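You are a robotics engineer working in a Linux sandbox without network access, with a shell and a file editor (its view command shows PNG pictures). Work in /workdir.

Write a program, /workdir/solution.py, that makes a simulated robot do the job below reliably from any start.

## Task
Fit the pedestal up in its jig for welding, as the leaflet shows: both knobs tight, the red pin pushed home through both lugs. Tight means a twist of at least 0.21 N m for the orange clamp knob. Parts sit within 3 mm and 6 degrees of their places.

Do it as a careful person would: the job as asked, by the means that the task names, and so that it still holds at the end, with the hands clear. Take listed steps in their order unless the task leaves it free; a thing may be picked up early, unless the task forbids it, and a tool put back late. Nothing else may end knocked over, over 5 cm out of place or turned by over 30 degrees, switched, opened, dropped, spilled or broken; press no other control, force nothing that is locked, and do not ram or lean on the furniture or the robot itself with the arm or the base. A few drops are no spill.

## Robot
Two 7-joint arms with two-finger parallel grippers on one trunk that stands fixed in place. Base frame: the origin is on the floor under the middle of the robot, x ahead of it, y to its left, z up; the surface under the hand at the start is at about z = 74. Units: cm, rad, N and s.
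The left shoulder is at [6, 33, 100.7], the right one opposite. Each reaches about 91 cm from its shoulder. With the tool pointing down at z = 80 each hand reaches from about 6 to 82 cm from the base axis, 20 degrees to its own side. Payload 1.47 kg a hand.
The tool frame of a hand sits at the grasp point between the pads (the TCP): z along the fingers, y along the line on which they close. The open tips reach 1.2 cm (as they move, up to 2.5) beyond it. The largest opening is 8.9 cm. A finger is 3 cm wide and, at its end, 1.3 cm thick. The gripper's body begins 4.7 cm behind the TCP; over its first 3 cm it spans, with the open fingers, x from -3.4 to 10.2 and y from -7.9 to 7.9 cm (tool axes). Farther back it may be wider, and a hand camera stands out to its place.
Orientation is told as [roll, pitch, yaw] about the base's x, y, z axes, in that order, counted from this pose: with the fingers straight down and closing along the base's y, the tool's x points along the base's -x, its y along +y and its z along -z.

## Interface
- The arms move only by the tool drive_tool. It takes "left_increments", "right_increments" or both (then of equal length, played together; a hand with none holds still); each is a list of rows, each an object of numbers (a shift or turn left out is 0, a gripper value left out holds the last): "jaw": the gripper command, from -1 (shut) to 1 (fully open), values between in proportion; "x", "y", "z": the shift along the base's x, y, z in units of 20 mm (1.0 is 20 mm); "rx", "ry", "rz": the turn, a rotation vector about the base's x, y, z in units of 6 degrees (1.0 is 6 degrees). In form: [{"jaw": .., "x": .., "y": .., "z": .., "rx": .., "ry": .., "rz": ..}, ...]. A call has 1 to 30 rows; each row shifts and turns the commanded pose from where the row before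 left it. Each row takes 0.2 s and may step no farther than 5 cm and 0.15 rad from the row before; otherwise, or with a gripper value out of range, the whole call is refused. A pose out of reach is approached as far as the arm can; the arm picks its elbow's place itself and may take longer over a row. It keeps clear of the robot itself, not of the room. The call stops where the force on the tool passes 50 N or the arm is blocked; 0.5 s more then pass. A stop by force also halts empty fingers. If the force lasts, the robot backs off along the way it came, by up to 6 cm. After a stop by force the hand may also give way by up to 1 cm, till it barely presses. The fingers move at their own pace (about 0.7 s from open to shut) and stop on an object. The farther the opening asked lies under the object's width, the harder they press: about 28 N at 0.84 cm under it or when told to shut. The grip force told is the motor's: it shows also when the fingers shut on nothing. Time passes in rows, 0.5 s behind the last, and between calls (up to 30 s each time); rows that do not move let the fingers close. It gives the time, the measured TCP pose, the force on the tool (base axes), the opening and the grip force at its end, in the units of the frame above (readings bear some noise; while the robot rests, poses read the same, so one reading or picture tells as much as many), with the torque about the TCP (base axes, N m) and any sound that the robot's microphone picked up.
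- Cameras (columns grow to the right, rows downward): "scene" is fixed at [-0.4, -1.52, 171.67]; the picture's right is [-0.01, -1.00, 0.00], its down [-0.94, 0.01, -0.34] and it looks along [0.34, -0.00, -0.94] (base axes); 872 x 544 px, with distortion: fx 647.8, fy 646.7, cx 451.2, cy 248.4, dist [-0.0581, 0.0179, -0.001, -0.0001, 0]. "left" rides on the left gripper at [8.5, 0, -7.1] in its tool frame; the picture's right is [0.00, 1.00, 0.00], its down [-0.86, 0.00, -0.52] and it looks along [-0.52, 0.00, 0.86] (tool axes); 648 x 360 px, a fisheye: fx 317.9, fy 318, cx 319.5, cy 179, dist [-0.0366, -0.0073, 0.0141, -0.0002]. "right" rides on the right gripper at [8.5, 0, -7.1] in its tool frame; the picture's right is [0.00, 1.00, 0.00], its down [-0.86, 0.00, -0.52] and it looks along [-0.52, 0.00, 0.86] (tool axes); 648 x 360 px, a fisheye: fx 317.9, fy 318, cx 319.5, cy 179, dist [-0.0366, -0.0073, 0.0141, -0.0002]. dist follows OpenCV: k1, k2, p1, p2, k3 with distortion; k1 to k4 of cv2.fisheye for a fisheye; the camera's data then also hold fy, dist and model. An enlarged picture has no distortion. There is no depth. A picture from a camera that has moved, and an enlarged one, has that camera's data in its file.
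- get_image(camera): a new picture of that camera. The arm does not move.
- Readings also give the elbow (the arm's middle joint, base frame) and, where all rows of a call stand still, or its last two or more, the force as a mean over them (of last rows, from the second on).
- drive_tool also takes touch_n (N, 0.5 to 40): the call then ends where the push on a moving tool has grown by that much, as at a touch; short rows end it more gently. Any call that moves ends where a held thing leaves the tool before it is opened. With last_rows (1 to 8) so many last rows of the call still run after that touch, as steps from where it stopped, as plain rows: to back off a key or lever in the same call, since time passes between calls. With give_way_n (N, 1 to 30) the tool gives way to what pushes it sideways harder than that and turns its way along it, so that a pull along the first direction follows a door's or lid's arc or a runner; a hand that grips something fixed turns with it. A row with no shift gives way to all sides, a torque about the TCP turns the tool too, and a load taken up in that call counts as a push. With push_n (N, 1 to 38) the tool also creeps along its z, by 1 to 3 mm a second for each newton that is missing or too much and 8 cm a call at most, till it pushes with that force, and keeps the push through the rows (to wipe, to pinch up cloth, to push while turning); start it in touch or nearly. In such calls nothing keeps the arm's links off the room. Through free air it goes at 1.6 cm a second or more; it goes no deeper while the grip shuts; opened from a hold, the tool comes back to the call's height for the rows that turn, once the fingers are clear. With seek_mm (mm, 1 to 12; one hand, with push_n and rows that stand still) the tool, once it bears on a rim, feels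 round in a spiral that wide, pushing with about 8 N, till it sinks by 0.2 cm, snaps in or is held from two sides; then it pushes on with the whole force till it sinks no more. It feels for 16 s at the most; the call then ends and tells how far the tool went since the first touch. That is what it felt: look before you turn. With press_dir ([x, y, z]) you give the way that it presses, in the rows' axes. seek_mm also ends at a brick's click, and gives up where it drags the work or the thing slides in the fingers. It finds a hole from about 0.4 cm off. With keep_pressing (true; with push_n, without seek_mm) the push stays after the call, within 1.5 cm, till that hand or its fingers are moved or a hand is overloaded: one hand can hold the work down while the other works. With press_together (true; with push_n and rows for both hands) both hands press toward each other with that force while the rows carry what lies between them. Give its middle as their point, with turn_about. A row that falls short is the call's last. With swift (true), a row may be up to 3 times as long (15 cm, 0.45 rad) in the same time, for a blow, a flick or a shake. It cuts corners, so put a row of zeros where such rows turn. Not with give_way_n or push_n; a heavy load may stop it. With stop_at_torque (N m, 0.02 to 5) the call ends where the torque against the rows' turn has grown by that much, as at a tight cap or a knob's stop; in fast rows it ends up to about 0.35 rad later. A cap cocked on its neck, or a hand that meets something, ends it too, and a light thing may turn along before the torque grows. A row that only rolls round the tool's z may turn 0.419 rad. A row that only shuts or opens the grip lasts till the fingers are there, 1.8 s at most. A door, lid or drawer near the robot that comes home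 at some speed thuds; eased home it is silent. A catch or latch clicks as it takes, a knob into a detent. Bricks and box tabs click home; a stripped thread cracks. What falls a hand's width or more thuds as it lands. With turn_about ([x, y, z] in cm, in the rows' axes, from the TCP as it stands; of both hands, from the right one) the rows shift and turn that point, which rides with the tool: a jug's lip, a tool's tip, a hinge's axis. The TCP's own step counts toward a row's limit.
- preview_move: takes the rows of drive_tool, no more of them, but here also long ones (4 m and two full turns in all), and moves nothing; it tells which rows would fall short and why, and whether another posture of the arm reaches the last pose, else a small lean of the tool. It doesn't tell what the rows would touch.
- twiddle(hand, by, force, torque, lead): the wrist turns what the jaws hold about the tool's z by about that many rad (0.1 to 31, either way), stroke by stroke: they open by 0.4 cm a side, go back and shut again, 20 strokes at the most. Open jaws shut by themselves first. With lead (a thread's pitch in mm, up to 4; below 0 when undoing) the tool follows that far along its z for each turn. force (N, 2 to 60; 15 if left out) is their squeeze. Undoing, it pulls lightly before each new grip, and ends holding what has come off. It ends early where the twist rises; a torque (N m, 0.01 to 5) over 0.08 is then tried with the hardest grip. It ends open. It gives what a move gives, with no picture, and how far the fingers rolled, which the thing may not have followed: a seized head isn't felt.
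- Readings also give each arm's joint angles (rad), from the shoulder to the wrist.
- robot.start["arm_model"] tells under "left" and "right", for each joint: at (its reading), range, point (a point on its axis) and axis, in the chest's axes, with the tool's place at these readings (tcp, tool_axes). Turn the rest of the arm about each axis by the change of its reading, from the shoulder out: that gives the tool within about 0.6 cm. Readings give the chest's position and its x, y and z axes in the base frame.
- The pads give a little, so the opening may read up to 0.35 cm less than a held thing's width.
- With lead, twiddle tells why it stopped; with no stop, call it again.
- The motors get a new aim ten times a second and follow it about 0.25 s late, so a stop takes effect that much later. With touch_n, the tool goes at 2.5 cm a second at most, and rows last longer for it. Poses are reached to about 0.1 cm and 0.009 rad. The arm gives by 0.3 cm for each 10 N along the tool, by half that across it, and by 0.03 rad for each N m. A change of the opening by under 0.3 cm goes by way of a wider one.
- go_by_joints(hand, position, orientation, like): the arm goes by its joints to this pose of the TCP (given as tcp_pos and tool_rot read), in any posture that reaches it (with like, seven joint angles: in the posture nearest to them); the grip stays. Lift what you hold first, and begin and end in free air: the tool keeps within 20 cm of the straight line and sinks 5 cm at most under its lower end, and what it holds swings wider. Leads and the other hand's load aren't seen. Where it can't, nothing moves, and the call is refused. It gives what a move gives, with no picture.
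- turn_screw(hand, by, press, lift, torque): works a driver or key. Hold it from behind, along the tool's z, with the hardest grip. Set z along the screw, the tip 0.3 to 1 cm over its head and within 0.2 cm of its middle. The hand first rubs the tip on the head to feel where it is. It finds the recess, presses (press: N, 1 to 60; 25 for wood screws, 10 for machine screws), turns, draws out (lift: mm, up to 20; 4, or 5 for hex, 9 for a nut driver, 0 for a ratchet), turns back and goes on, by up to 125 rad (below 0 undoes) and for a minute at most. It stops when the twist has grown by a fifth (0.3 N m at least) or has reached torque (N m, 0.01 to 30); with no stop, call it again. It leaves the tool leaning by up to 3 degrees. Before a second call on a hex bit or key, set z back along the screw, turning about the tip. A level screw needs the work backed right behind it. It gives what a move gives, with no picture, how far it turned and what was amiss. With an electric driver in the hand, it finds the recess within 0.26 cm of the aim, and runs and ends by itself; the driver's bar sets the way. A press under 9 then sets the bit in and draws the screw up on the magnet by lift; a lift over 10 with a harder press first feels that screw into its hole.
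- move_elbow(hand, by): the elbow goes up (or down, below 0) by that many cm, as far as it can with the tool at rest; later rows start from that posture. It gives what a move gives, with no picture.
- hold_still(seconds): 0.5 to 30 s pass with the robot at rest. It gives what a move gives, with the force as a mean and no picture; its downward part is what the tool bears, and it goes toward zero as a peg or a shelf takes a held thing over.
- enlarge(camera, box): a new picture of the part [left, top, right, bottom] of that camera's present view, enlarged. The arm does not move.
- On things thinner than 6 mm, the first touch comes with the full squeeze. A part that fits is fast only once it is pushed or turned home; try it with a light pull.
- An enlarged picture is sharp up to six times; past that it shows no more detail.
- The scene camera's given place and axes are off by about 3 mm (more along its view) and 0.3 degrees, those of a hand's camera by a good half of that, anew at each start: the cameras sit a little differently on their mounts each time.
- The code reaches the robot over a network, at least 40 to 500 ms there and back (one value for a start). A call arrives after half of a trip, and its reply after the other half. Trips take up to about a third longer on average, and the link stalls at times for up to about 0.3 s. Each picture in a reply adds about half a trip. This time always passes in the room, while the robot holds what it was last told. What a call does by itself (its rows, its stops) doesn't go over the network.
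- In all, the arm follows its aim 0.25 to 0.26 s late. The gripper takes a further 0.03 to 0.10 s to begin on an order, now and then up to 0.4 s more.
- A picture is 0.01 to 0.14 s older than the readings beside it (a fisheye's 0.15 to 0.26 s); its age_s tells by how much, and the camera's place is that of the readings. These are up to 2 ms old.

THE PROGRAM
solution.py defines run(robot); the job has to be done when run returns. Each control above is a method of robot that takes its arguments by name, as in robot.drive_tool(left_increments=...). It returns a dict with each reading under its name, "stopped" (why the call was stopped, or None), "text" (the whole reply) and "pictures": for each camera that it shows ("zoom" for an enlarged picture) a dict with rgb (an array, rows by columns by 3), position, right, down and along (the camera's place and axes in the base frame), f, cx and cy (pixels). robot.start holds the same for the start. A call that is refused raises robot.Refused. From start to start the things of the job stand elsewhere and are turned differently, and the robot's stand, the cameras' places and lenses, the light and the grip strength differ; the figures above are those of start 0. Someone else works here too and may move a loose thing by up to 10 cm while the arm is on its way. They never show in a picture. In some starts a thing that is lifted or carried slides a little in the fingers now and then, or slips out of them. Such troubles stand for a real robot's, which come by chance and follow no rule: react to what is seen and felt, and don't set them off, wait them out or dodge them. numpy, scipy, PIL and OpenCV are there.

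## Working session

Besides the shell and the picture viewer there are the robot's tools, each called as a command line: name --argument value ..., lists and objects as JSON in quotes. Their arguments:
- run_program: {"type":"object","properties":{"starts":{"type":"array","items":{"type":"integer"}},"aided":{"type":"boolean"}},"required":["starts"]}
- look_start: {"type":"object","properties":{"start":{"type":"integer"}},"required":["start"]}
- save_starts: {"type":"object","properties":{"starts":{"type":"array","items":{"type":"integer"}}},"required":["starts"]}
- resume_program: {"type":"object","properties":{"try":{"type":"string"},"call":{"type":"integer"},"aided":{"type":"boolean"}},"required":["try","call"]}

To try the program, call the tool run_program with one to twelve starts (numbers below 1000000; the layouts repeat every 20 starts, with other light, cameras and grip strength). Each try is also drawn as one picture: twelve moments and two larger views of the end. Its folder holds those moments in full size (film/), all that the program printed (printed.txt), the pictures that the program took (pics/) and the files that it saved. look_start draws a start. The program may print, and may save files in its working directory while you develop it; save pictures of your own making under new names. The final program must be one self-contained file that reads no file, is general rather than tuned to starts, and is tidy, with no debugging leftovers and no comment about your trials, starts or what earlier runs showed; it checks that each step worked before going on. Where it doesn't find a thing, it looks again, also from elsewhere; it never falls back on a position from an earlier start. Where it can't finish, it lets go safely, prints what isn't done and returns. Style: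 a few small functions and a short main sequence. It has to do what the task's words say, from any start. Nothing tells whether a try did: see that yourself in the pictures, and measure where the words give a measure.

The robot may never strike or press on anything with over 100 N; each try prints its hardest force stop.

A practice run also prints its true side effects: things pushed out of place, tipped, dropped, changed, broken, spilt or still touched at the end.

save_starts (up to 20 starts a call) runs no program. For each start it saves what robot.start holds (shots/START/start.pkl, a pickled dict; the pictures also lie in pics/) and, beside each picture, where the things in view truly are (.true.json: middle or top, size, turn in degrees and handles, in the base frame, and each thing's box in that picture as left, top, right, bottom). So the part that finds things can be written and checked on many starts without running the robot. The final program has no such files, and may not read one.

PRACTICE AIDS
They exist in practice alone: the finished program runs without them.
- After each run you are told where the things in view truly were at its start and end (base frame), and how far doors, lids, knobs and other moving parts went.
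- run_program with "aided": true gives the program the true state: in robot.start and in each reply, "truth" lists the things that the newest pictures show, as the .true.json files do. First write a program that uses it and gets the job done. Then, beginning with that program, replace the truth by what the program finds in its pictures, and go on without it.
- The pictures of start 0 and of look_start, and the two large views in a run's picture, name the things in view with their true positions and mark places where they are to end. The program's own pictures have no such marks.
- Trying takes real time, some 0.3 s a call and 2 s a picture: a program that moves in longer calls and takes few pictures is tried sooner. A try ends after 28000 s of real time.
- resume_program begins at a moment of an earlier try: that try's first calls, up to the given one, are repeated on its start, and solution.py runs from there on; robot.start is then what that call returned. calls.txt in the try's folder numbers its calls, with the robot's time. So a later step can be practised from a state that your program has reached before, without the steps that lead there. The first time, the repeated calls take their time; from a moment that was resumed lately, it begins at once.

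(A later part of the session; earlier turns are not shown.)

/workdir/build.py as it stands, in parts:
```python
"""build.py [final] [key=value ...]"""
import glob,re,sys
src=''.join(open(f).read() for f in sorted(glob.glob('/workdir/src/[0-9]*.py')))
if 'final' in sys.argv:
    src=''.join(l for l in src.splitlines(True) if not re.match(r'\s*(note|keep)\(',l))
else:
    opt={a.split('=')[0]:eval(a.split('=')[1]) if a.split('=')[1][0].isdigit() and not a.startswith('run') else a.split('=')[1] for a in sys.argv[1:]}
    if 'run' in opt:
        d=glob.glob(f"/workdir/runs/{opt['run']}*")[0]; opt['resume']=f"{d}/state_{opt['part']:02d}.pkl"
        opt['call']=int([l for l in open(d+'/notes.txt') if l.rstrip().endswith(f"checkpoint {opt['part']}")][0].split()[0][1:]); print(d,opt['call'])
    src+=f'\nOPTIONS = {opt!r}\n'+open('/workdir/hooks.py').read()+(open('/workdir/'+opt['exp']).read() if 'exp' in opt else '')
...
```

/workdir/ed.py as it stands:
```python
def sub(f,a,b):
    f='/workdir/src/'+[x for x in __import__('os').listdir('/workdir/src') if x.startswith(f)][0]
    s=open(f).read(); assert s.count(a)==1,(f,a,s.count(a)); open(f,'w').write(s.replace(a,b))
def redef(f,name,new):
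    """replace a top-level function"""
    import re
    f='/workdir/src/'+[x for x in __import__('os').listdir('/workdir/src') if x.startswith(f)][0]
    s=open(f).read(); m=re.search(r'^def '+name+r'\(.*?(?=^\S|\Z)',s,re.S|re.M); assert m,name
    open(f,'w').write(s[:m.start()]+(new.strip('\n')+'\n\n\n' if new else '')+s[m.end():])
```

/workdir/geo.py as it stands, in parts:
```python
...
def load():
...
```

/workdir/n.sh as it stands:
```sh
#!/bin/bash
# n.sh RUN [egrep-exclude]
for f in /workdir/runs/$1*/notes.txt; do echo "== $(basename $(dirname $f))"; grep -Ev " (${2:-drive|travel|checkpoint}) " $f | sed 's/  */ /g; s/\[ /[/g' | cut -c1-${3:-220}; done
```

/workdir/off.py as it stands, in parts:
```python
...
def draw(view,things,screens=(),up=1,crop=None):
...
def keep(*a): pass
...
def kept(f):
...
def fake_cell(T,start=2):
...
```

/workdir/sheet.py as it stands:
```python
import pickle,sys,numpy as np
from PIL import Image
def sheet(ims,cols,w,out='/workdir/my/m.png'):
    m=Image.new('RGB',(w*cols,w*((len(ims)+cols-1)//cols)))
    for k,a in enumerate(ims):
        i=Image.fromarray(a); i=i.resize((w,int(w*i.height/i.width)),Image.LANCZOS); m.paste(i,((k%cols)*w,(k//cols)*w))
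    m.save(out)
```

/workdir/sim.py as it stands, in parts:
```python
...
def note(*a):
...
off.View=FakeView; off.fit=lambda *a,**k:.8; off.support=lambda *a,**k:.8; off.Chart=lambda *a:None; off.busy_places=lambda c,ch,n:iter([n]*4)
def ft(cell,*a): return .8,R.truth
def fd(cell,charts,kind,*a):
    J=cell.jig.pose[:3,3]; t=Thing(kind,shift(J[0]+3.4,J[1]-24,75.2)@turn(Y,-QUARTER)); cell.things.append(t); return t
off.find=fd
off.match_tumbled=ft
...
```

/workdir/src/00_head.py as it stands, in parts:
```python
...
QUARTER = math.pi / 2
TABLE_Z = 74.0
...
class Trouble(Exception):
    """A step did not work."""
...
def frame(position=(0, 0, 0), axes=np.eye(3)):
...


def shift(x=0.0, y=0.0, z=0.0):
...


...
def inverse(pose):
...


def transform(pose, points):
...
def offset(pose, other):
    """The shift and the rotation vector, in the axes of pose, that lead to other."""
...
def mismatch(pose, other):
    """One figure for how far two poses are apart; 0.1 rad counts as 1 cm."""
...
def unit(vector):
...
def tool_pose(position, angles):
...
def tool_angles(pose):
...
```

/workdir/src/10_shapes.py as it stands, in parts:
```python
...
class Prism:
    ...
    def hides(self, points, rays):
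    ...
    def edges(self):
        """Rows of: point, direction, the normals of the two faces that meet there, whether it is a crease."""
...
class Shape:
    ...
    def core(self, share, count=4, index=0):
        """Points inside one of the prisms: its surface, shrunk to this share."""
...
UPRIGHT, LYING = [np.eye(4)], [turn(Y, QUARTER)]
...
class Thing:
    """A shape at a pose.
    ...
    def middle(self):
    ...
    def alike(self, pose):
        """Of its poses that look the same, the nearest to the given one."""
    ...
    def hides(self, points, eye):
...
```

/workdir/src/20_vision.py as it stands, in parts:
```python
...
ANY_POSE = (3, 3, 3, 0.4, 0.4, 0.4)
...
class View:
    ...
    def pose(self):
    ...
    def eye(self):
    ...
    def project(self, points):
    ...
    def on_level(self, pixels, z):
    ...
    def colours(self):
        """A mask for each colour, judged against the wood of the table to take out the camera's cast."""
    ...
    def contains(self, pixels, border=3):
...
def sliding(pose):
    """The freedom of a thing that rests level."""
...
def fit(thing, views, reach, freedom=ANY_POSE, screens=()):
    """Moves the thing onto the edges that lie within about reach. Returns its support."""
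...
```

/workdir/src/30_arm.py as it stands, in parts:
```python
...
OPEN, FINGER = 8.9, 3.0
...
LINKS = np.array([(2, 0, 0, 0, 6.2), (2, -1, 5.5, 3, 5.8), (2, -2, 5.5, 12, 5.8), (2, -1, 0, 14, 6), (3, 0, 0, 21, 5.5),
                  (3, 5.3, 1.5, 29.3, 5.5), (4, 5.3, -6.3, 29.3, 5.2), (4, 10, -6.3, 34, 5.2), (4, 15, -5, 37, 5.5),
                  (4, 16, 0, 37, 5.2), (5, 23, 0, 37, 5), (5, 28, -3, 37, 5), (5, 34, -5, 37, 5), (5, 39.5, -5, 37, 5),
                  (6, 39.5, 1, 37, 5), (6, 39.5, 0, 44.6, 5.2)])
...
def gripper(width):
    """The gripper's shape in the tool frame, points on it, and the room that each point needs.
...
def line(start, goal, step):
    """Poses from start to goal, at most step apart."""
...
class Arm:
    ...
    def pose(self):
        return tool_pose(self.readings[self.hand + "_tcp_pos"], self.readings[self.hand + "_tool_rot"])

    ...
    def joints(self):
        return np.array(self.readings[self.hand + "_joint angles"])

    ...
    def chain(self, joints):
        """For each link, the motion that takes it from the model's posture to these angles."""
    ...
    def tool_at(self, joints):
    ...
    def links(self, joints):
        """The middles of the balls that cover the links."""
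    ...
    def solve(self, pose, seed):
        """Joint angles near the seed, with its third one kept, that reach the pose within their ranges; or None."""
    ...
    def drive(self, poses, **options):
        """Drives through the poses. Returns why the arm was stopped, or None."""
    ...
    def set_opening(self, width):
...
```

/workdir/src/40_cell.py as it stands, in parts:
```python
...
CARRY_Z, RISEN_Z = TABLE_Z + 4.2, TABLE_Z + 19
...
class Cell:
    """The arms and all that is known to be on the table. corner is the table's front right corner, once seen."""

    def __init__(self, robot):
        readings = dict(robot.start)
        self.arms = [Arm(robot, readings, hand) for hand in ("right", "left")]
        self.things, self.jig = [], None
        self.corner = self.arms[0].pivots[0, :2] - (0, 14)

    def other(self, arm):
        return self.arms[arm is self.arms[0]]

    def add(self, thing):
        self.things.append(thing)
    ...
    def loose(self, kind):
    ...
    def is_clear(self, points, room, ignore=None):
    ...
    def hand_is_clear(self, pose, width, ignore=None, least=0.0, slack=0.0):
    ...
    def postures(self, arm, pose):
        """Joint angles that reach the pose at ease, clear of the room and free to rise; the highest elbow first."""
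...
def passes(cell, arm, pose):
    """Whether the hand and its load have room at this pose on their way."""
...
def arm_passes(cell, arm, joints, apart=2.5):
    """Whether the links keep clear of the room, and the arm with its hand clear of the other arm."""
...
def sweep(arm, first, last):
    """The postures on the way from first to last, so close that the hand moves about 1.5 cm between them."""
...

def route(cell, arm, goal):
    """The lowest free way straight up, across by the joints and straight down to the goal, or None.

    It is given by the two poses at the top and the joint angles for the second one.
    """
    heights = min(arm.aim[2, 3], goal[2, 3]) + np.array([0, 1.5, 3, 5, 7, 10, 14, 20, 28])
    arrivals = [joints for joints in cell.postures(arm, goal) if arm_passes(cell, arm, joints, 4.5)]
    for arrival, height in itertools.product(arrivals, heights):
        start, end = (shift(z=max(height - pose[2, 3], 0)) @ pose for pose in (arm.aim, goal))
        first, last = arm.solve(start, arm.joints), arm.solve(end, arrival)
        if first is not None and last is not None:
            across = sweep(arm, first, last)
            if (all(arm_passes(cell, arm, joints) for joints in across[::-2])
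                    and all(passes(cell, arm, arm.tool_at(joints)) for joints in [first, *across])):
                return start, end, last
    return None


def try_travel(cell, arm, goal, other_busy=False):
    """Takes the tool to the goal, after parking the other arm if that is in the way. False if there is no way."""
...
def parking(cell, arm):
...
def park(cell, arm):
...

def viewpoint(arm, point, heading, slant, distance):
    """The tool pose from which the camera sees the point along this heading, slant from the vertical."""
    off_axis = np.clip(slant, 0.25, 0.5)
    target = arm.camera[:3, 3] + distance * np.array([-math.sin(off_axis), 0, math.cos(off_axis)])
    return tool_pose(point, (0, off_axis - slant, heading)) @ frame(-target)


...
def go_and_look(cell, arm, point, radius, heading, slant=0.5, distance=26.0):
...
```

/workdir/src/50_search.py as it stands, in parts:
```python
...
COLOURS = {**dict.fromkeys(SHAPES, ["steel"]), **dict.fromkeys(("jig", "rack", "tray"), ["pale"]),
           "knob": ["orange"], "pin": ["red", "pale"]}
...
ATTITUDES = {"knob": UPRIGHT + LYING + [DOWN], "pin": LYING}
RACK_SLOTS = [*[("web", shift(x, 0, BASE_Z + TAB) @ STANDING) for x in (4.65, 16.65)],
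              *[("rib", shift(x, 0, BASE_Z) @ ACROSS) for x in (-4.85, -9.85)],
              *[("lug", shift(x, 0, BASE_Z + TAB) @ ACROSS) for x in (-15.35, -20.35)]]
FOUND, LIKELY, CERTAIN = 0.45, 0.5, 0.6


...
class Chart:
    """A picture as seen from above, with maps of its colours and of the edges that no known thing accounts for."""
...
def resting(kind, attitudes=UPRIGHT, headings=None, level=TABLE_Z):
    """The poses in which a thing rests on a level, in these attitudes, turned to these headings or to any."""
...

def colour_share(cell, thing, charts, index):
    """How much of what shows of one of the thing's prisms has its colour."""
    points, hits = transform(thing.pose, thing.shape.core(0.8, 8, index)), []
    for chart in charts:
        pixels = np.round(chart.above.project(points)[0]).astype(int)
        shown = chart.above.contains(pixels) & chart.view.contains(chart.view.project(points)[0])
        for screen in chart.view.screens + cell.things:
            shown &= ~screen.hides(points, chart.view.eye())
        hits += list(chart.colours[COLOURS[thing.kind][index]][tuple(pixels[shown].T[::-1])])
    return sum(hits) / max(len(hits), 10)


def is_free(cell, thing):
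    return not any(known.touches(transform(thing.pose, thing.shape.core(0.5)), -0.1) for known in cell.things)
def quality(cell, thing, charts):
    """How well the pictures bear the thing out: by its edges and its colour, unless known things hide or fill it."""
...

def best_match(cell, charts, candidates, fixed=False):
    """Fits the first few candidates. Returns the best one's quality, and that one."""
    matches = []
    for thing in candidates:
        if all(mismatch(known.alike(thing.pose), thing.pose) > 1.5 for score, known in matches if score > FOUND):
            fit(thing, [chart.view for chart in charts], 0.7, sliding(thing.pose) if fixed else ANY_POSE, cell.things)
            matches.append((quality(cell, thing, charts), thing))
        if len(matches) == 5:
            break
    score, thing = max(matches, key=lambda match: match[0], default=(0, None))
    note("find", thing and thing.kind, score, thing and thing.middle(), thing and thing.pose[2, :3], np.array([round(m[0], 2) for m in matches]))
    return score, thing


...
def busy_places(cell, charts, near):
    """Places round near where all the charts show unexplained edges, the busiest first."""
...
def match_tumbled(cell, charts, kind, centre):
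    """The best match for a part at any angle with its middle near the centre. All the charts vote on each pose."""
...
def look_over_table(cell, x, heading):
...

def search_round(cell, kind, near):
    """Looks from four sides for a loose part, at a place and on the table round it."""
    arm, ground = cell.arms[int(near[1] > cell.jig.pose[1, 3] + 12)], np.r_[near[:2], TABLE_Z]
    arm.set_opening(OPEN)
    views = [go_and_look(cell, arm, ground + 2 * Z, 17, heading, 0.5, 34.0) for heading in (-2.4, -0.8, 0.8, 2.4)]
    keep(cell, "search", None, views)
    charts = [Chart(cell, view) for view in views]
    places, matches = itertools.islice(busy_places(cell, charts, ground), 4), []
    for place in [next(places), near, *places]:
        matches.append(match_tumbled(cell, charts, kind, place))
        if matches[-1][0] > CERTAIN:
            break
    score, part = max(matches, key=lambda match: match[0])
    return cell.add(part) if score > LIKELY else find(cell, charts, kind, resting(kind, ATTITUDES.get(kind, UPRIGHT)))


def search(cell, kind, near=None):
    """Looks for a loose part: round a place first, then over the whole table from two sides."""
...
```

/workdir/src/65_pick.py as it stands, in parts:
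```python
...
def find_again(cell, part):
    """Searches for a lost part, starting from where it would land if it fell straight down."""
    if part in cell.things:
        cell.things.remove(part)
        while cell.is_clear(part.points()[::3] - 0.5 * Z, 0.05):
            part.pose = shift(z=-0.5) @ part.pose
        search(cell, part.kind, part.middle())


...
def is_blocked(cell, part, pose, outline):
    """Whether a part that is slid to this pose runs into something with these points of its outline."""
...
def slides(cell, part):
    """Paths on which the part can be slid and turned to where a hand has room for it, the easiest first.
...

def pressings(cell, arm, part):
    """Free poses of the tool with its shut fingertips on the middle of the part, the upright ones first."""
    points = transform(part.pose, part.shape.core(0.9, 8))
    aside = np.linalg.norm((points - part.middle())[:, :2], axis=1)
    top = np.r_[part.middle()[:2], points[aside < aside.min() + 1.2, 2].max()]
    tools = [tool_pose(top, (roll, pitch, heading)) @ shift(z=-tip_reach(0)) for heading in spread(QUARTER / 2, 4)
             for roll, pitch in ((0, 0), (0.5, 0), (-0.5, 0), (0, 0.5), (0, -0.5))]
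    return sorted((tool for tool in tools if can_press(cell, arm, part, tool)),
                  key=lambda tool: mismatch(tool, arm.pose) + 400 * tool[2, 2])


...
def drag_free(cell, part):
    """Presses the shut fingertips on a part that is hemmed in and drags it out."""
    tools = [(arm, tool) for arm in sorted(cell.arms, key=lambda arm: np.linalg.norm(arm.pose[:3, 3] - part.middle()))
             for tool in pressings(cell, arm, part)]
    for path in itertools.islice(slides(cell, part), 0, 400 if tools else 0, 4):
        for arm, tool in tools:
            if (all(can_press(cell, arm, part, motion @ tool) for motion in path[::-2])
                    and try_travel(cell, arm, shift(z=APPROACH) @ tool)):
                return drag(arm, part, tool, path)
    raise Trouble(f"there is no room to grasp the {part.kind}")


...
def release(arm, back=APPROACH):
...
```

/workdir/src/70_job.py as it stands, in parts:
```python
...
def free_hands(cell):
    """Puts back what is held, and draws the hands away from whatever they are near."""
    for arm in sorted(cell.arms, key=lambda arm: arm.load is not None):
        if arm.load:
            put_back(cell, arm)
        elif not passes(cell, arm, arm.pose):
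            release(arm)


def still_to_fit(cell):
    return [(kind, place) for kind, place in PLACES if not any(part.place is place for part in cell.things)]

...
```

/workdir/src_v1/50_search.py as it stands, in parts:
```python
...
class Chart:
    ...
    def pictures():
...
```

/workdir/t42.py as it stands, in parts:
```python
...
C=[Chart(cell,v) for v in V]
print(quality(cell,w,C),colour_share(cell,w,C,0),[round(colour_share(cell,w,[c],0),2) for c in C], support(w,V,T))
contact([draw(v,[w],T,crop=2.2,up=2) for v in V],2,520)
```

View /workdir/my/m.png

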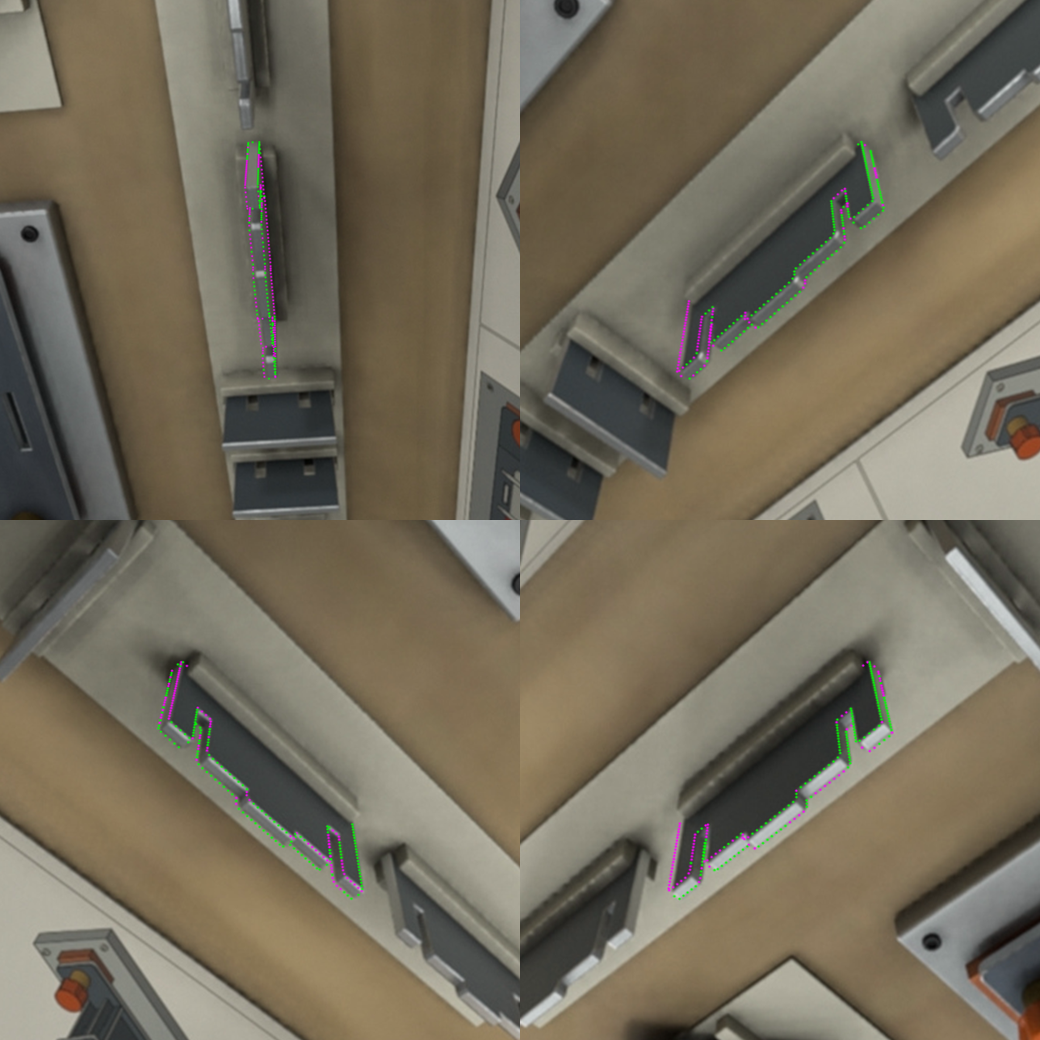

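```bash
cd /workdir && cat > t43.py <<'EOF'
import off
from off import *
p,V,T,d=kept('runs/036_start121/k019*'); st=pickle.load(open('runs/036_start121/state_02.pkl','rb')); cell=fake_cell(T,1); cell.corner=st['corner']; print(cell.corner)
arm,left=cell.arms
def put(a,pose,seed,w):
    q=a.solve(pose,np.array(seed)); a.readings.update({a.hand+'_tcp_pos':pose[:3,3],a.hand+'_tool_rot':tool_angles(pose),a.hand+'_width':w,a.hand+'_joint angles':q}); a.aim=a.pose
put(left,parking(cell,left),[-0.363,-0.244,-0.065,1.798,-0.017,1.585,-0.426],8.9)
for z,w in ((77.4,3.03),(82.4,8.9)):
    put(arm,tool_pose((38.33,-55.8,z),(0,0,-1.615)),[-0.557,0.002,-0.056,2.501,-0.007,0.639,-2.136],w)
    goal=tool_pose((41.97,-9.96,86.3),(0,0,-1.6)); arr=list(cell.postures(arm,goal))
    for h in min(arm.aim[2,3],goal[2,3])+np.array([0,3,7,14,20]):
        s,e=(shift(z=max(h-p[2,3],0))@p for p in (arm.aim,goal)); f,l=arm.solve(s,arm.joints),arm.solve(e,arr[0])
        A=[f,*sweep(arm,f,l)]; print(round(h),''.join('.' if arm_passes(cell,arm,j) else 'w' if not cell.is_clear(arm.links(j),LINKS[:,4]+.5) else 'a' for j in A),''.join('.' if passes(cell,arm,arm.tool_at(j)) else 'x' for j in A),transform(arm.tool_at(f),gripper(3.0)[1])[:,1].min()-cell.corner[1],(arm.links(f)[:,1]-LINKS[:,4]).min()-cell.corner[1],(arm.tool_at(f)-s)[:3,3])
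EOF
python3 t43.py; cat > t44.py <<'EOF'
import off
from off import *
p,V,T,d=kept('runs/036_start127/k010*'); cell=fake_cell(T,7); cell.corner=pickle.load(open('runs/036_start127/state_02.pkl','rb'))['corner']
print([(t.kind,t.middle().round(1)) for t in T if t.kind in('jig','rack','tray','top plate','pin','pin rest','knob')])
t=time.time(); print([len(pressings(cell,a,p)) for a in cell.arms]); 
P=list(itertools.islice(slides(cell,p),5)); print(len(P),time.time()-t,[offset(frame(p.middle()),q[-1]@frame(p.middle()))[[0,1,5]] for q in P])
contact([draw(v,[p],T,crop=1.5) for v in V],2,520)
EOF
python3 t44.py; python3 t30.py 'runs/036_start127/k010*'
```

```text
[ 25. -63.]
77 ............................... xxxx..xxxx..................... 1.0090598849041683 2.0270183069937673 [-0.001  0.002 -0.002]
80 ............................... x.............................. 1.0074844546569537 2.024838569591836 [-0.  0. -0.]
84 .............................. .............................. 1.0125599486417514 2.029820717798124 [ 0.     0.005 -0.007]
91 .............................. .............................. 1.0073229413018865 2.0241060957815193 [-0.  0. -0.]
97 .............................. .............................. 1.0121656650865845 2.028886322637959 [-0.006  0.005 -0.   ]
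82 .............................. .............................. 1.0071187005080589 2.02465324065696 [ 0. -0.  0.]
85 .............................. .............................. 1.0073402536043616 2.0243505554425383 [-0.  0. -0.]
89 .............................. .............................. 1.0100829452395743 2.027442913826299 [-0.     0.003 -0.011]
96 .............................. .............................. 1.0074381591575303 2.024122978049334 [-0.  0. -0.]
102 .............................. .............................. 1.013000624364409 2.029721459597752 [-0.007  0.006 -0.001]
[('jig', array([ 47. , -12.9,  76.3])), ('rack', array([62.5, -8.4, 74.9])), ('tray', array([46.5, 11.6, 74.7])), ('top plate', array([50.5, 10.5, 75.6])), ('knob', array([ 56.1, -42.6,  75.3])), ('knob', array([ 36.8, -19.3,  75.7])), ('pin', array([ 50.6, -37.3,  75.4]))]
[32, 24]
0 6.7574052810668945 []
[ 54.695 -10.107  75.127] [-0.002  0.287  0.958]
Counter({'table': 15218, 'jig finger': 2310, 'rack finger': 606, 'rib finger': 6, 'web body': 6, 'web finger': 4})
```

View /workdir/my/m.png

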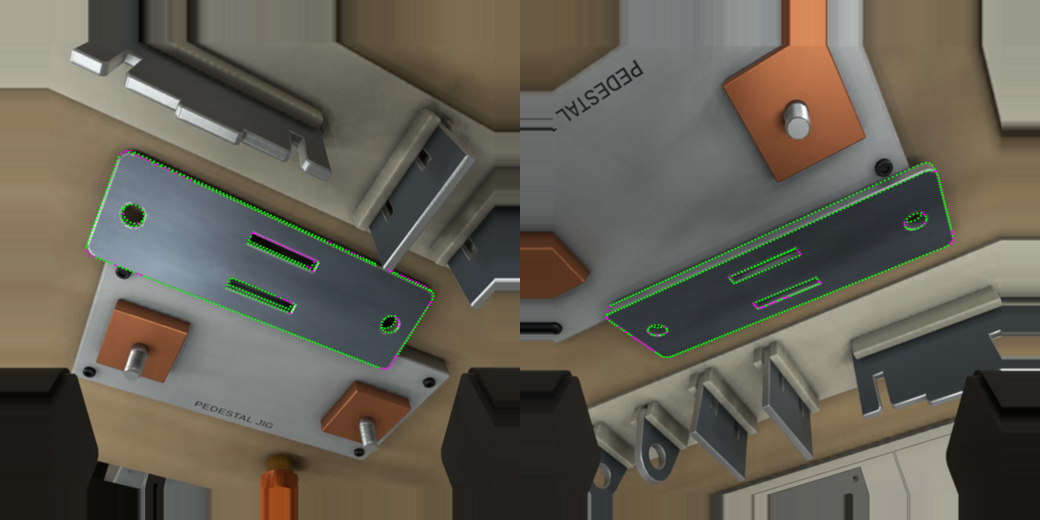

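```bash
cd /workdir && cat > /tmp/e.py <<'EOF'
from ed import *
# ---- routes
redef('40','passes','''def passes(cell, arm, pose, slack=0.0):
    """Whether the hand and its load have room at this pose on their way."""
    if arm.load:
        points = transform(pose @ inverse(arm.grip.pose), arm.load.shape.edges[::2, :3])
        if points[:, 2].min() < CARRY_Z or not cell.is_clear(points, 1.0, arm.load):
            return False
    return cell.hand_is_clear(pose, arm.width, arm.load, 1.0, slack)
''')
redef('40','route','''def route(cell, arm, goal):
    """The lowest free way straight up, across by the joints and straight down to the goal, or None.

    It is given by the two poses at the top and the joint angles for the second one. A hand that is close beside
    something tall may leave with less room than it needs to arrive.
    """
    heights = min(arm.aim[2, 3], goal[2, 3]) + np.array([0, 1.5, 3, 5, 7, 10, 14, 20, 28])
    arrivals = [joints for joints in cell.postures(arm, goal) if arm_passes(cell, arm, joints, 4.5)]
    slack = 0 if passes(cell, arm, shift(z=14) @ arm.aim, -0.3) else 0.5
    for arrival, height in itertools.product(arrivals, heights):
        start, end = (shift(z=max(height - pose[2, 3], 0)) @ pose for pose in (arm.aim, goal))
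        first, last = arm.solve(start, arm.joints), arm.solve(end, arrival)
        if first is not None and last is not None and passes(cell, arm, start, slack) and passes(cell, arm, end):
            across = sweep(arm, first, last)
            if (all(arm_passes(cell, arm, joints) for joints in across[::-2])
                    and all(passes(cell, arm, arm.tool_at(joints), slack * 0.8 ** k) for k, joints in enumerate(across))):
                return start, end, last
    return None
''')
sub('40','''def viewpoint(arm,''','''def back_away(cell, arm):
    """Feels its way up and toward the middle of the table, from where no way can be planned."""
    risen = shift(z=max(RISEN_Z - arm.aim[2, 3], 0)) @ arm.aim
    inward = unit(np.r_[(cell.corner[0] + 15, 10 * arm.side) - arm.aim[:2, 3], 0])
    arm.drive(line(arm.aim, risen, 1.0) + line(risen, frame(4 * inward) @ risen, 1.0), touch_n=6)
    note("backed away", arm.hand, arm.pose[:3, 3])


def viewpoint(arm,''')
sub('70','''        elif not passes(cell, arm, arm.pose):
            release(arm)
''','''        elif not passes(cell, arm, arm.pose):
            release(arm)
    for arm in cell.arms:
        if not (route(cell, arm, parking(cell, arm)) or park(cell, cell.other(arm)) and park(cell, arm)):
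            back_away(cell, arm)
''')
sub('40','''    """The arms and all that is known to be on the table. corner is the table's front right corner, once seen."""
''','''    """The arms and all that is known to be on the table.

    corner is the table's front right corner, once seen; lost tells for a kind of part where one was last lost.
    """
''')
sub('40','''        self.things, self.jig = [], None
''','''        self.things, self.jig, self.lost = [], None, {}
        self.headings = itertools.count(0.75, 0.65)
''')
# ---- search
redef('50','colour_share','''def colour_share(cell, thing, charts, index):
    """How much of what shows of one of the thing's prisms has its colour, in the better half of the pictures."""
    points, shares = transform(thing.pose, thing.shape.core(0.8, 8, index)), []
    for chart in charts:
        pixels = np.round(chart.above.project(points)[0]).astype(int)
        shown = chart.above.contains(pixels) & chart.view.contains(chart.view.project(points)[0])
        for screen in chart.view.screens + cell.things:
            shown &= ~screen.hides(points, chart.view.eye())
        if shown.any():
            hits = chart.colours[COLOURS[thing.kind][index]][tuple(pixels[shown].T[::-1])]
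            shares.append(hits.sum() / max(len(hits), 10))
    return np.mean(sorted(shares)[len(shares) // 2:] or [0])
''')
redef('50','find','''def match_resting(cell, charts, kind, poses, fixed=False):
    """The best match for a new thing in one of these poses, moved level. A loose thing may lie on others."""
    def lowest(pose, eye):
        ray = eye - pose[:3, 3]
        raised = (Thing(kind, frame(rise * ray / ray[2]) @ pose) for rise in np.arange(0, 0.1 if fixed else 2.6, 0.5))
        return next((thing for thing in raised if cell.is_clear(thing.points()[::3], -0.24)), None)

    guesses = [(score, pose, chart.view.eye()) for chart in charts for score, pose in chart.guesses(kind, poses)]
    candidates = (lowest(pose, eye) for _, pose, eye in sorted(guesses, key=lambda guess: -guess[0]))
    return best_match(cell, charts, filter(None, candidates), fixed)


def find(cell, charts, kind, poses, fixed=False):
    """A new thing in one of these poses, moved level, or None."""
    match = match_resting(cell, charts, kind, poses, fixed)
    return cell.add(match.thing) if match.score > FOUND - 0.1 * fixed else None


def match_racked(cell, charts, kind):
    """The best match for a part in one of the rack's empty slots."""
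    slots = (Thing(kind, rack.pose @ slot) for rack in cell.loose("rack") for each, slot in RACK_SLOTS if each == kind)
    return best_match(cell, charts, (thing for thing in slots if is_free(cell, thing)))
''')
redef('50','best_match','''def best_of(matches):
    return max(matches, key=lambda match: match.score, default=Match(0, None))


def best_match(cell, charts, candidates, fixed=False):
    """Fits the first few candidates and rates them."""
    matches = []
    for thing in candidates:
        if all(mismatch(known.alike(thing.pose), thing.pose) > 1.5 for score, known in matches if score > FOUND):
            fit(thing, [chart.view for chart in charts], 0.7, sliding(thing.pose) if fixed else ANY_POSE, cell.things)
            matches.append(Match(quality(cell, thing, charts), thing))
        if len(matches) == 5:
            break
    note("find", *[(m.thing.kind, m.score, m.thing.middle(), m.thing.pose[2, :3]) for m in [best_of(matches)] if m.thing][0] if matches else (), np.array([round(m[0], 2) for m in matches]))
    return best_of(matches)
''')
sub('50','FOUND, LIKELY, CERTAIN = 0.45, 0.5, 0.6\n','''Match = namedtuple("Match", "score thing")
DOUBTFUL, POSSIBLE, FOUND, LIKELY, CERTAIN = 0.2, 0.4, 0.45, 0.52, 0.6
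''')
redef('50','search_round','''def matches_round(cell, kind, near):
    """Looks for a loose part at a place and on the table round it, from four sides that differ from time to time."""
    arm, ground = cell.arms[int(near[1] > cell.jig.pose[1, 3] + 12)], np.r_[near[:2], TABLE_Z]
    arm.set_opening(OPEN)
    headings = next(cell.headings) % QUARTER + QUARTER * np.arange(-2, 2)
    views = [go_and_look(cell, arm, ground + 2 * Z, 17, heading, 0.5, 34.0) for heading in headings]
    keep(cell, "search", None, views)
    charts = [Chart(cell, view) for view in views]
    yield match_racked(cell, charts, kind)
    places = itertools.islice(busy_places(cell, charts, ground), 4)
    for place in [next(places), near, *places]:
        yield match_tumbled(cell, charts, kind, place)
    yield match_resting(cell, charts, kind, resting(kind, ATTITUDES.get(kind, UPRIGHT)))


def matches_anywhere(cell, kind, x, heading):
    charts = [Chart(cell, view) for view in look_over_table(cell, x, heading)]
    yield match_racked(cell, charts, kind)
    yield match_resting(cell, charts, kind, resting(kind, ATTITUDES.get(kind, UPRIGHT)))


def till_certain(matches):
    for match in matches:
        yield match
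        if match.score > CERTAIN:
            return
''')
redef('50','search','''def search(cell, kind):
    """Looks for a loose part: round where it was lost, over the whole table from two sides, and at last closely at
    the best matches so far."""
    looks = [matches_round(cell, kind, cell.lost[kind])] if kind in cell.lost else []
    matches = []
    for look in looks + [matches_anywhere(cell, kind, 40, math.pi), matches_anywhere(cell, kind, 46, 0)]:
        matches += till_certain(look)
        if best_of(matches).score > LIKELY:
            return cell.add(best_of(matches).thing)
    for lead in sorted((match for match in matches if match.score > DOUBTFUL), key=lambda match: -match.score)[:2]:
        match = best_of(till_certain(matches_round(cell, kind, lead.thing.middle())))
        if match.score > POSSIBLE:
            return cell.add(match.thing)
    raise Trouble(f"the {kind} is nowhere to be seen")
''')
sub('65','''        search(cell, part.kind, part.middle())
''','''        cell.lost[part.kind] = part.middle()
        search(cell, part.kind)
''')
# ---- nudges
sub('65','''def pressings(cell, arm, part):''','''def nudges(cell, part):
    """Short paths on which the part may ride up over what it leans on, the uphill one first."""
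    uphill = unit(1e-6 * X - part.pose[:3, 2] * part.pose[2, 2] * (1, 1, 0))
    for way in (uphill, -uphill, np.cross(uphill, Z), np.cross(Z, uphill)):
        if not is_blocked(cell, part, frame(1.5 * way + 0.6 * Z) @ part.pose, part.shape.edges[::3, :3]):
            yield [frame(length * way) for length in (0, 0.5, 1, 1.5)]


def pressings(cell, arm, part):''')
sub('65','''    for path in itertools.islice(slides(cell, part), 0, 400 if tools else 0, 4):
''','''    for path in itertools.chain(itertools.islice(slides(cell, part), 0, 400 if tools else 0, 4), nudges(cell, part)):
''')
EOF
PYTHONPATH=. python3 /tmp/e.py && sed -i 's/^def ft(cell,\*a): return .8,R.truth/def ft(cell,*a): return Match(.8,R.truth)/; s/^off.find=fd/off.match_resting=lambda *a: Match(.8,Thing(a[2],shift(a[0].jig.pose[0,3]+3.4,a[0].jig.pose[1,3]-24,75.2)@turn(Y,-QUARTER))); off.match_racked=lambda *a: Match(0,None); off.look_over_table=lambda *a: []/' sim.py && grep -n "match_" sim.py | cut -c1-100; cat > t41.py <<'EOF'
import off,sys
from off import *
for f in (sorted(glob.glob('runs/036*/k*search*'))+sorted(glob.glob('runs/030_start35/k07*search*'))+sorted(glob.glob('runs/033*/k*search*')))[int(sys.argv[1])::2]:
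    p,V,T,d=kept(f); cell=fake_cell(T); cell.corner=np.array([cell.jig.pose[0,3]-17,cell.jig.pose[1,3]-45])
    L=[l.split() for l in open(f.rsplit('/',1)[0]+'/notes.txt') if l.startswith('#%d '%d['call']) and ' find ' in l]
    kind=next((l[4]+(' plate' if l[4] in('foot','top') else '') for l in L if l[4]!='None'),None)
    near=np.mean([v.on_level(np.array(v.rgb.shape[1::-1])/2,TABLE_Z+2) for v in V],0)
    it=iter(V); off.go_and_look=lambda *a: next(it); cell.arms[0].set_opening=cell.arms[1].set_opening=lambda w:None
    t0=time.process_time(); M=list(till_certain(matches_round(cell,kind,near)))
    print(f[5:22],kind,['%.2f'%m.score for m in M],best_of(M).thing.middle().round(1),'%.0fs'%(time.process_time()-t0),'| was',[l[5+(' ' in kind)] for l in L],flush=True)
EOF
python3 t41.py 0 > /tmp/a.txt 2>&1 & python3 t41.py 1 > /tmp/b.txt 2>&1; wait; cat /tmp/a.txt /tmp/b.txt
```

```text
89:off.match_resting=lambda *a: Match(.8,Thing(a[2],shift(a[0].jig.pose[0,3]+3.4,a[0].jig.pose[1,3]-
90:off.match_tumbled=ft
036_start120/k021 knob ['0.00', '0.00', '0.04', '0.00', '0.08', '0.76'] [ 60.2 -29.2  75.6] 49s | was ['0', '0.038', '0', '0.079', '0.760']
036_start127/k031 web ['0.59', '0.18', '0.59', '0.14', '0.27', '0.37', '0.46'] [62.4 -3.9 77.5] 201s | was ['0.180', '0.497', '0', '0.217', '0.299', '0.328']
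030_start35/k072_ top plate ['0.00', '0.36', '0.37', '0.38', '0.13', '0.74'] [36.9 -3.  82.3] 183s | was ['0', '0.305', '0.033', '0.345', '0.077']
033_start108/k024 web ['0.07', '0.13', '0.48', '0.75'] [47.1  6.7 74.4] 116s | was ['0.170', '0.242', '0.757']
033_start111/k062 lug ['0.00', '0.72'] [ 31.  -13.5  74.3] 36s | was ['0.719']
036_start127/k007 foot plate ['0.00', '0.68'] [ 54.6 -10.1  74.9] 47s | was ['0.683']
036_start129/k007 knob ['0.00', '0.00', '0.75'] [46.3 -1.2 75.5] 22s | was ['0.743']
030_start35/k078_ rib ['0.10', '0.31', '0.31', '0.29', '0.34', '0.54', '0.00'] [33.6 -4.6 78.4] 180s | was ['0.223', '0.424', '0.548']
033_start108/k032 web ['0.00', '0.19', '0.20', '0.66'] [47.6 10.  74.5] 113s | was ['0.185', '0.177', '0.654']
```

```bash
cd /workdir && cat >> t43.py <<'EOF'
for y in (-55.8,-55.9,-56.1,-56.5):
    put(arm,tool_pose((38.33,y,77.4),(0,0,-1.615)),[-0.557,0.002,-0.056,2.501,-0.007,0.639,-2.136],3.0); t=time.time(); r=route(cell,arm,goal); print(y,r and r[0][2,3],time.time()-t)
EOF
python3 t43.py | tail -4; cat >> t44.py <<'EOF'
print([q[-1][:3,3] for q in nudges(cell,p)])
EOF
python3 t44.py | tail -1; grep -n checkpoint runs/036_start12[17]/notes.txt | awk -F: '{print $1,$3}' | sed -n '1,4p;14,18p'; python3 build.py run=036_start121 part=2 until=3
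```

```text
-55.8 80.4 0.21763134002685547
-55.9 80.4 0.24298644065856934
-56.1 80.4 0.23925495147705078
-56.5 None 0.32478785514831543
[array([-1.5  ,  0.019,  0.   ]), array([ 1.5  , -0.019, -0.   ]), array([ 0.019,  1.5  , -0.   ]), array([-0.019, -1.5  ,  0.   ])]
runs/036_start121/notes.txt #72 t193 c128 checkpoint 0
runs/036_start121/notes.txt #108 t252 c140 checkpoint 1
runs/036_start121/notes.txt #150 t472 c151 checkpoint 2
runs/036_start121/notes.txt #182 t630 c599 checkpoint 3
runs/036_start121/notes.txt #362 t1931 c4211 checkpoint 13
runs/036_start127/notes.txt #49 t119 c112 checkpoint 0
runs/036_start127/notes.txt #85 t223 c147 checkpoint 1
runs/036_start127/notes.txt #95 t272 c179 checkpoint 2
runs/036_start127/notes.txt #102 t313 c214 checkpoint 3
/workdir/runs/036_start121 150
```

resume_program --try "036_start121" --call 150

```text
start 121: the program ran to its end; ended at 776 s after 82 calls; force stops 0; side effects: none; picture: runs/037_start121/film.png
truly, at the start (base frame, cm): long foot plate middle [33.4, 6.6, 75.5], turned -107.0 degrees; short top plate middle [48.4, -4.7, 75.3], turned 101.0 degrees; long web middle [57.5, 3.0, 77.5], turned -90.0 degrees; cross rib middle [57.5, -18.5, 76.9], turned -90.0 degrees; eye lug middle [57.5, -29.0, 76.8], turned -90.0 degrees; long web middle [57.5, -9.0, 77.5], turned -90.0 degrees; cross rib middle [57.5, -23.5, 76.9], turned -90.0 degrees; eye lug middle [57.5, -34.0, 76.8], turned -90.0 degrees; red gauge pin middle [45.4, -42.0, 76.4], turned 0.0 degrees; orange clamp knob middle [58.1, -43.2, 75.6], turned 165.0 degrees; orange clamp knob middle [38.6, -55.9, 75.6], turned -165.0 degrees; pedestal leaflet middle [76.6, -25.7, 87.3], turned -81.0 degrees; blue plug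 middle [44.3, 30.1, 74.8], turned 0.0 degrees; red plug middle [39.9, 30.7, 74.8], turned 0.0 degrees; yellow plug middle [48.7, 32.1, 74.8], turned 0.0 degrees
truly, at the end (base frame, cm): long foot plate middle [42.0, -18.0, 76.7], turned -90.0 degrees; short top plate middle [31.1, -12.1, 74.3], turned 90.0 degrees; long web middle [57.5, 3.0, 77.5], turned -90.0 degrees; cross rib middle [57.5, -18.5, 76.9], turned -90.0 degrees; eye lug middle [57.5, -29.0, 76.8], turned -90.0 degrees; long web middle [57.5, -9.0, 77.5], turned -90.0 degrees; cross rib middle [57.5, -23.5, 76.9], turned -90.0 degrees; eye lug middle [57.5, -34.0, 76.8], turned -90.0 degrees; red gauge pin middle [45.4, -42.0, 76.4], turned 0.0 degrees; orange clamp knob middle [42.0, -26.0, 78.6], turned 9.0 degrees; orange clamp knob middle [42.0, -10.0, 78.6], turned 32.0 degrees; yellow plug middle [48.7, 32.1, 74.8], turned 0.0 degrees; red plug middle [39.9, 30.7, 74.8], turned 0.0 degrees; blue plug middle [44.3, 30.1, 74.8], turned 0.0 degrees; green plug middle [31.1, 32.7, 74.8], turned 0.0 degrees; white plug middle [35.5, 29.8, 74.8], turned 0.0 degrees
```

```bash
cd /workdir && ./n.sh 037 "drive|checkpoint|in hand|sits|travel" 120 | head -14; python3 build.py run=036_start127 part=3 until=1
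```

```text
== 037_start121
#157 t480 c7 located knob [38.616 -55.849 75.596] 0.698
#160 t487 c12 over knob [38.632 -55.854 75.609] 0.634
#161 t492 c13 grasp right 3.750 [0. -0.25 -1.119]
#163 t496 c13 down [0.041 0.011 0.105 0.002 -0.003 -0.002]
#164 t498 c13 shut 3.100 [0.047 0.015 0.093 0.002 -0.003 -0.002]
#178 t524 c16 located knob [31.027 -23.974 75.609] 0.659
#181 t529 c19 over knob [31.031 -23.956 75.601] 0.715
#182 t534 c19 grasp right 0.000 [-0. 0. 2.573]
#184 t538 c19 down [0.004 -0.01 0.061 -0.004 -0. 0.001]
#185 t539 c19 shut 3.130 [-0.009 -0.013 0.041 -0.002 0.001 0.001]
#203 t569 c23 lowered [0.079 -0.001 0.966] False [0.5 -2.1 2.8] [-0.02 0.02 0.01]
#208 t638 c24 twiddle None 18.326 [41.97 -9.99 80.99]
#209 t700 c24 twiddle None 15.708 [42.04 -9.97 80.63]
/workdir/runs/036_start127 102
```

resume_program --try "036_start127" --call 102

```text
start 127: the program ran to its end; ended at 2334 s after 455 calls; force stops 0; side effects: none; picture: runs/038_start127/film.png
truly, at the start (base frame, cm): long foot plate middle [53.7, -10.1, 75.3], turned -90.0 degrees; short top plate middle [50.5, 10.4, 75.7], turned 41.0 degrees; long web middle [62.5, 8.0, 77.5], turned -90.0 degrees; cross rib middle [62.5, -13.5, 76.9], turned -90.0 degrees; eye lug middle [62.5, -24.0, 76.8], turned -90.0 degrees; long web middle [62.5, -4.0, 77.5], turned -90.0 degrees; cross rib middle [62.5, -18.5, 76.9], turned -90.0 degrees; eye lug middle [62.5, -29.0, 76.8], turned -90.0 degrees; red gauge pin middle [50.4, -37.0, 76.4], turned 0.0 degrees; orange clamp knob middle [56.0, -42.7, 75.6], turned -51.0 degrees; orange clamp knob middle [36.7, -19.4, 75.6], turned -90.0 degrees; pedestal leaflet middle [82.6, -9.8, 87.3], turned -90.0 degrees;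 blue plug middle [49.3, 35.1, 74.8], turned 0.0 degrees; white plug middle [40.5, 34.8, 74.8], turned 0.0 degrees; red plug middle [44.9, 35.7, 74.8], turned 0.0 degrees; yellow plug middle [53.7, 37.1, 74.8], turned 0.0 degrees
truly, at the end (base frame, cm): long foot plate middle [56.0, -14.7, 74.3], turned -90.0 degrees; short top plate middle [50.5, 10.4, 75.7], turned 41.0 degrees; long web middle [62.5, 8.0, 77.5], turned -90.0 degrees; cross rib middle [63.2, -13.5, 76.9], turned -90.0 degrees; eye lug middle [62.5, -24.0, 76.8], turned -90.0 degrees; long web middle [62.5, -4.0, 77.5], turned -90.0 degrees; cross rib middle [62.5, -18.5, 76.9], turned -90.0 degrees; eye lug middle [62.5, -29.0, 76.8], turned -90.0 degrees; red gauge pin middle [50.4, -37.0, 76.4], turned 0.0 degrees; orange clamp knob middle [56.0, -42.7, 75.6], turned -51.0 degrees; orange clamp knob middle [36.7, -19.4, 75.6], turned -90.0 degrees; green plug middle [36.1, 37.7, 74.8], turned 0.0 degrees; red plug middle [44.9, 35.7, 74.8], turned 0.0 degrees; white plug middle [40.5, 34.8, 74.8], turned 0.0 degrees; blue plug middle [49.3, 35.1, 74.8], turned 0.0 degrees; yellow plug middle [53.7, 37.1, 74.8], turned 0.0 degrees
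Stopped: there is no way to grasp the foot plate. Not fitted: foot plate.
```

```bash
cd /workdir; ./n.sh 038 "drive|checkpoint|in hand|sits|travel|no route" 110 | head -40; ./n.sh 038 "drive|checkpoint|in hand|sits|travel|no route" 110 | grep -E "dragged|located" | sed -n '20,40p'; tail -1 runs/038*/notes.txt; grep -c "no route" runs/038*/notes.txt
```

```text
== 038_start127
#109 t329 c17 located foot plate [55.94 -10.115 74.305] 0.697
#113 t362 c38 dragged [0.211 -1.485 0. ] 4 [56.3 -11.44 77.03] [-1.3 1.7 8.1]
#122 t392 c50 located foot plate [55.976 -10.619 74.305] 0.699
#126 t424 c70 dragged [0.065 -1.499 0. ] 4 [56.15 -12.06 77.01] [-1.4 1.1 8.1]
#135 t453 c82 located foot plate [55.983 -11.4 74.306] 0.669
#139 t484 c100 dragged [0.337 -1.462 0. ] 4 [56.35 -12.58 77.04] [-2.1 5.2 7.8]
#148 t506 c111 located foot plate [55.967 -11.395 74.302] 0.711
#152 t536 c129 dragged [0.077 -1.498 0. ] 4 [56.18 -12.5 77.04] [-3.8 4.4 6.9]
#161 t558 c141 located foot plate [56.004 -11.467 74.292] 0.705
#161 t558 c141 SETBACK there is no way to grasp the foot plate
#168 t580 c152 located foot plate [56.074 -11.45 74.698] 0.444
#174 t597 c158 located foot plate [56.05 -11.418 74.3 ] 0.691
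#178 t634 c180 dragged [-0.704 -1.325 0. ] 4 [55.73 -12.56 77.04] [2.7 2.8 6.6]
#187 t658 c194 located foot plate [55.814 -12.262 74.29 ] 0.733
#191 t692 c215 dragged [0.745 1.302 0. ] 4 [56.55 -11.14 77.02] [-2.9 -5. 10.2]
#200 t716 c229 located foot plate [55.999 -12.014 74.296] 0.739
#200 t716 c250 SETBACK there is no room to grasp the foot plate
#207 t760 c263 located foot plate [56.051 -11.956 74.305] 0.718
#211 t794 c284 dragged [-0.544 -1.398 0. ] 4 [55.8 -12.98 77.04] [1.4 3.2 8.7]
#220 t824 c298 located foot plate [55.844 -12.818 74.303] 0.731
#220 t824 c319 SETBACK there is no room to grasp the foot plate
#227 t865 c332 located foot plate [55.883 -12.811 74.31 ] 0.699
#231 t899 c353 dragged [0.22 -1.484 0. ] 4 [56.12 -13.87 77.02] [-1.8 4.3 7.2]
#240 t921 c365 located foot plate [56.033 -13.375 74.296] 0.649
#244 t956 c386 dragged [0.106 -1.496 0. ] 4 [56.26 -14.7 77.02] [-1.7 1.8 7.8]
#253 t978 c399 located foot plate [56.041 -13.83 74.308] 0.755
#253 t978 c418 SETBACK there is no room to grasp the foot plate
#260 t1020 c431 located foot plate [56.054 -13.804 74.297] 0.641
#260 t1020 c450 SETBACK there is no room to grasp the foot plate
#267 t1063 c463 located foot plate [56.058 -13.853 74.303] 0.695
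#271 t1096 c483 dragged [0.218 -1.484 0. ] 4 [56.4 -15.01 77.03] [-2.2 3.9 8.8]
#280 t1124 c495 located foot plate [56.014 -13.81 74.29 ] 0.697
#280 t1124 c515 SETBACK there is no room to grasp the foot plate
#287 t1166 c528 located foot plate [56.001 -13.817 74.291] 0.722
#291 t1200 c549 dragged [0.209 -1.485 0. ] 4 [56.26 -14.95 77.04] [-1.8 4.5 7.5]
#300 t1222 c560 located foot plate [55.997 -13.898 74.293] 0.669
#300 t1222 c580 SETBACK there is no room to grasp the foot plate
#307 t1263 c592 located foot plate [56.053 -13.853 74.304] 0.712
#311 t1296 c611 dragged [0.316 -1.466 0. ] 4 [56.5 -15.1 77. ] [-2. 3.8 7.7]
#231 t899 c353 dragged [0.22 -1.484 0. ] 4 [56.12 -13.87 77.02] [-1.8 4.3 7.2]
#240 t921 c365 located foot plate [56.033 -13.375 74.296] 0.649
#244 t956 c386 dragged [0.106 -1.496 0. ] 4 [56.26 -14.7 77.02] [-1.7 1.8 7.8]
#253 t978 c399 located foot plate [56.041 -13.83 74.308] 0.755
#260 t1020 c431 located foot plate [56.054 -13.804 74.297] 0.641
#267 t1063 c463 located foot plate [56.058 -13.853 74.303] 0.695
#271 t1096 c483 dragged [0.218 -1.484 0. ] 4 [56.4 -15.01 77.03] [-2.2 3.9 8.8]
#280 t1124 c495 located foot plate [56.014 -13.81 74.29 ] 0.697
#287 t1166 c528 located foot plate [56.001 -13.817 74.291] 0.722
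#291 t1200 c549 dragged [0.209 -1.485 0. ] 4 [56.26 -14.95 77.04] [-1.8 4.5 7.5]
#300 t1222 c560 located foot plate [55.997 -13.898 74.293] 0.669
#307 t1263 c592 located foot plate [56.053 -13.853 74.304] 0.712
#311 t1296 c611 dragged [0.316 -1.466 0. ] 4 [56.5 -15.1 77. ] [-2. 3.8 7.7]
#320 t1320 c624 located foot plate [56.043 -13.855 74.294] 0.707
#324 t1352 c643 dragged [-0.794 1.273 0. ] 4 [55.53 -12.8 77.04] [2. -2.7 5.1]
#333 t1377 c655 located foot plate [55.683 -12.918 74.48 ] 0.690
#337 t1409 c675 dragged [0.739 -1.305 0. ] 4 [56.37 -13.84 77.03] [-3.1 3.4 9.2]
#346 t1438 c688 located foot plate [55.833 -13.036 74.304] 0.706
#350 t1471 c707 dragged [0.606 1.372 0. ] 4 [56.46 -11.8 77.04] [-3.4 -4.8 10. ]
#359 t1500 c720 located foot plate [56.006 -12.721 74.291] 0.691
#366 t1524 c732 located foot plate [55.98 -12.738 74.293] 0.677
#557 t2334 c1182 END
0
```

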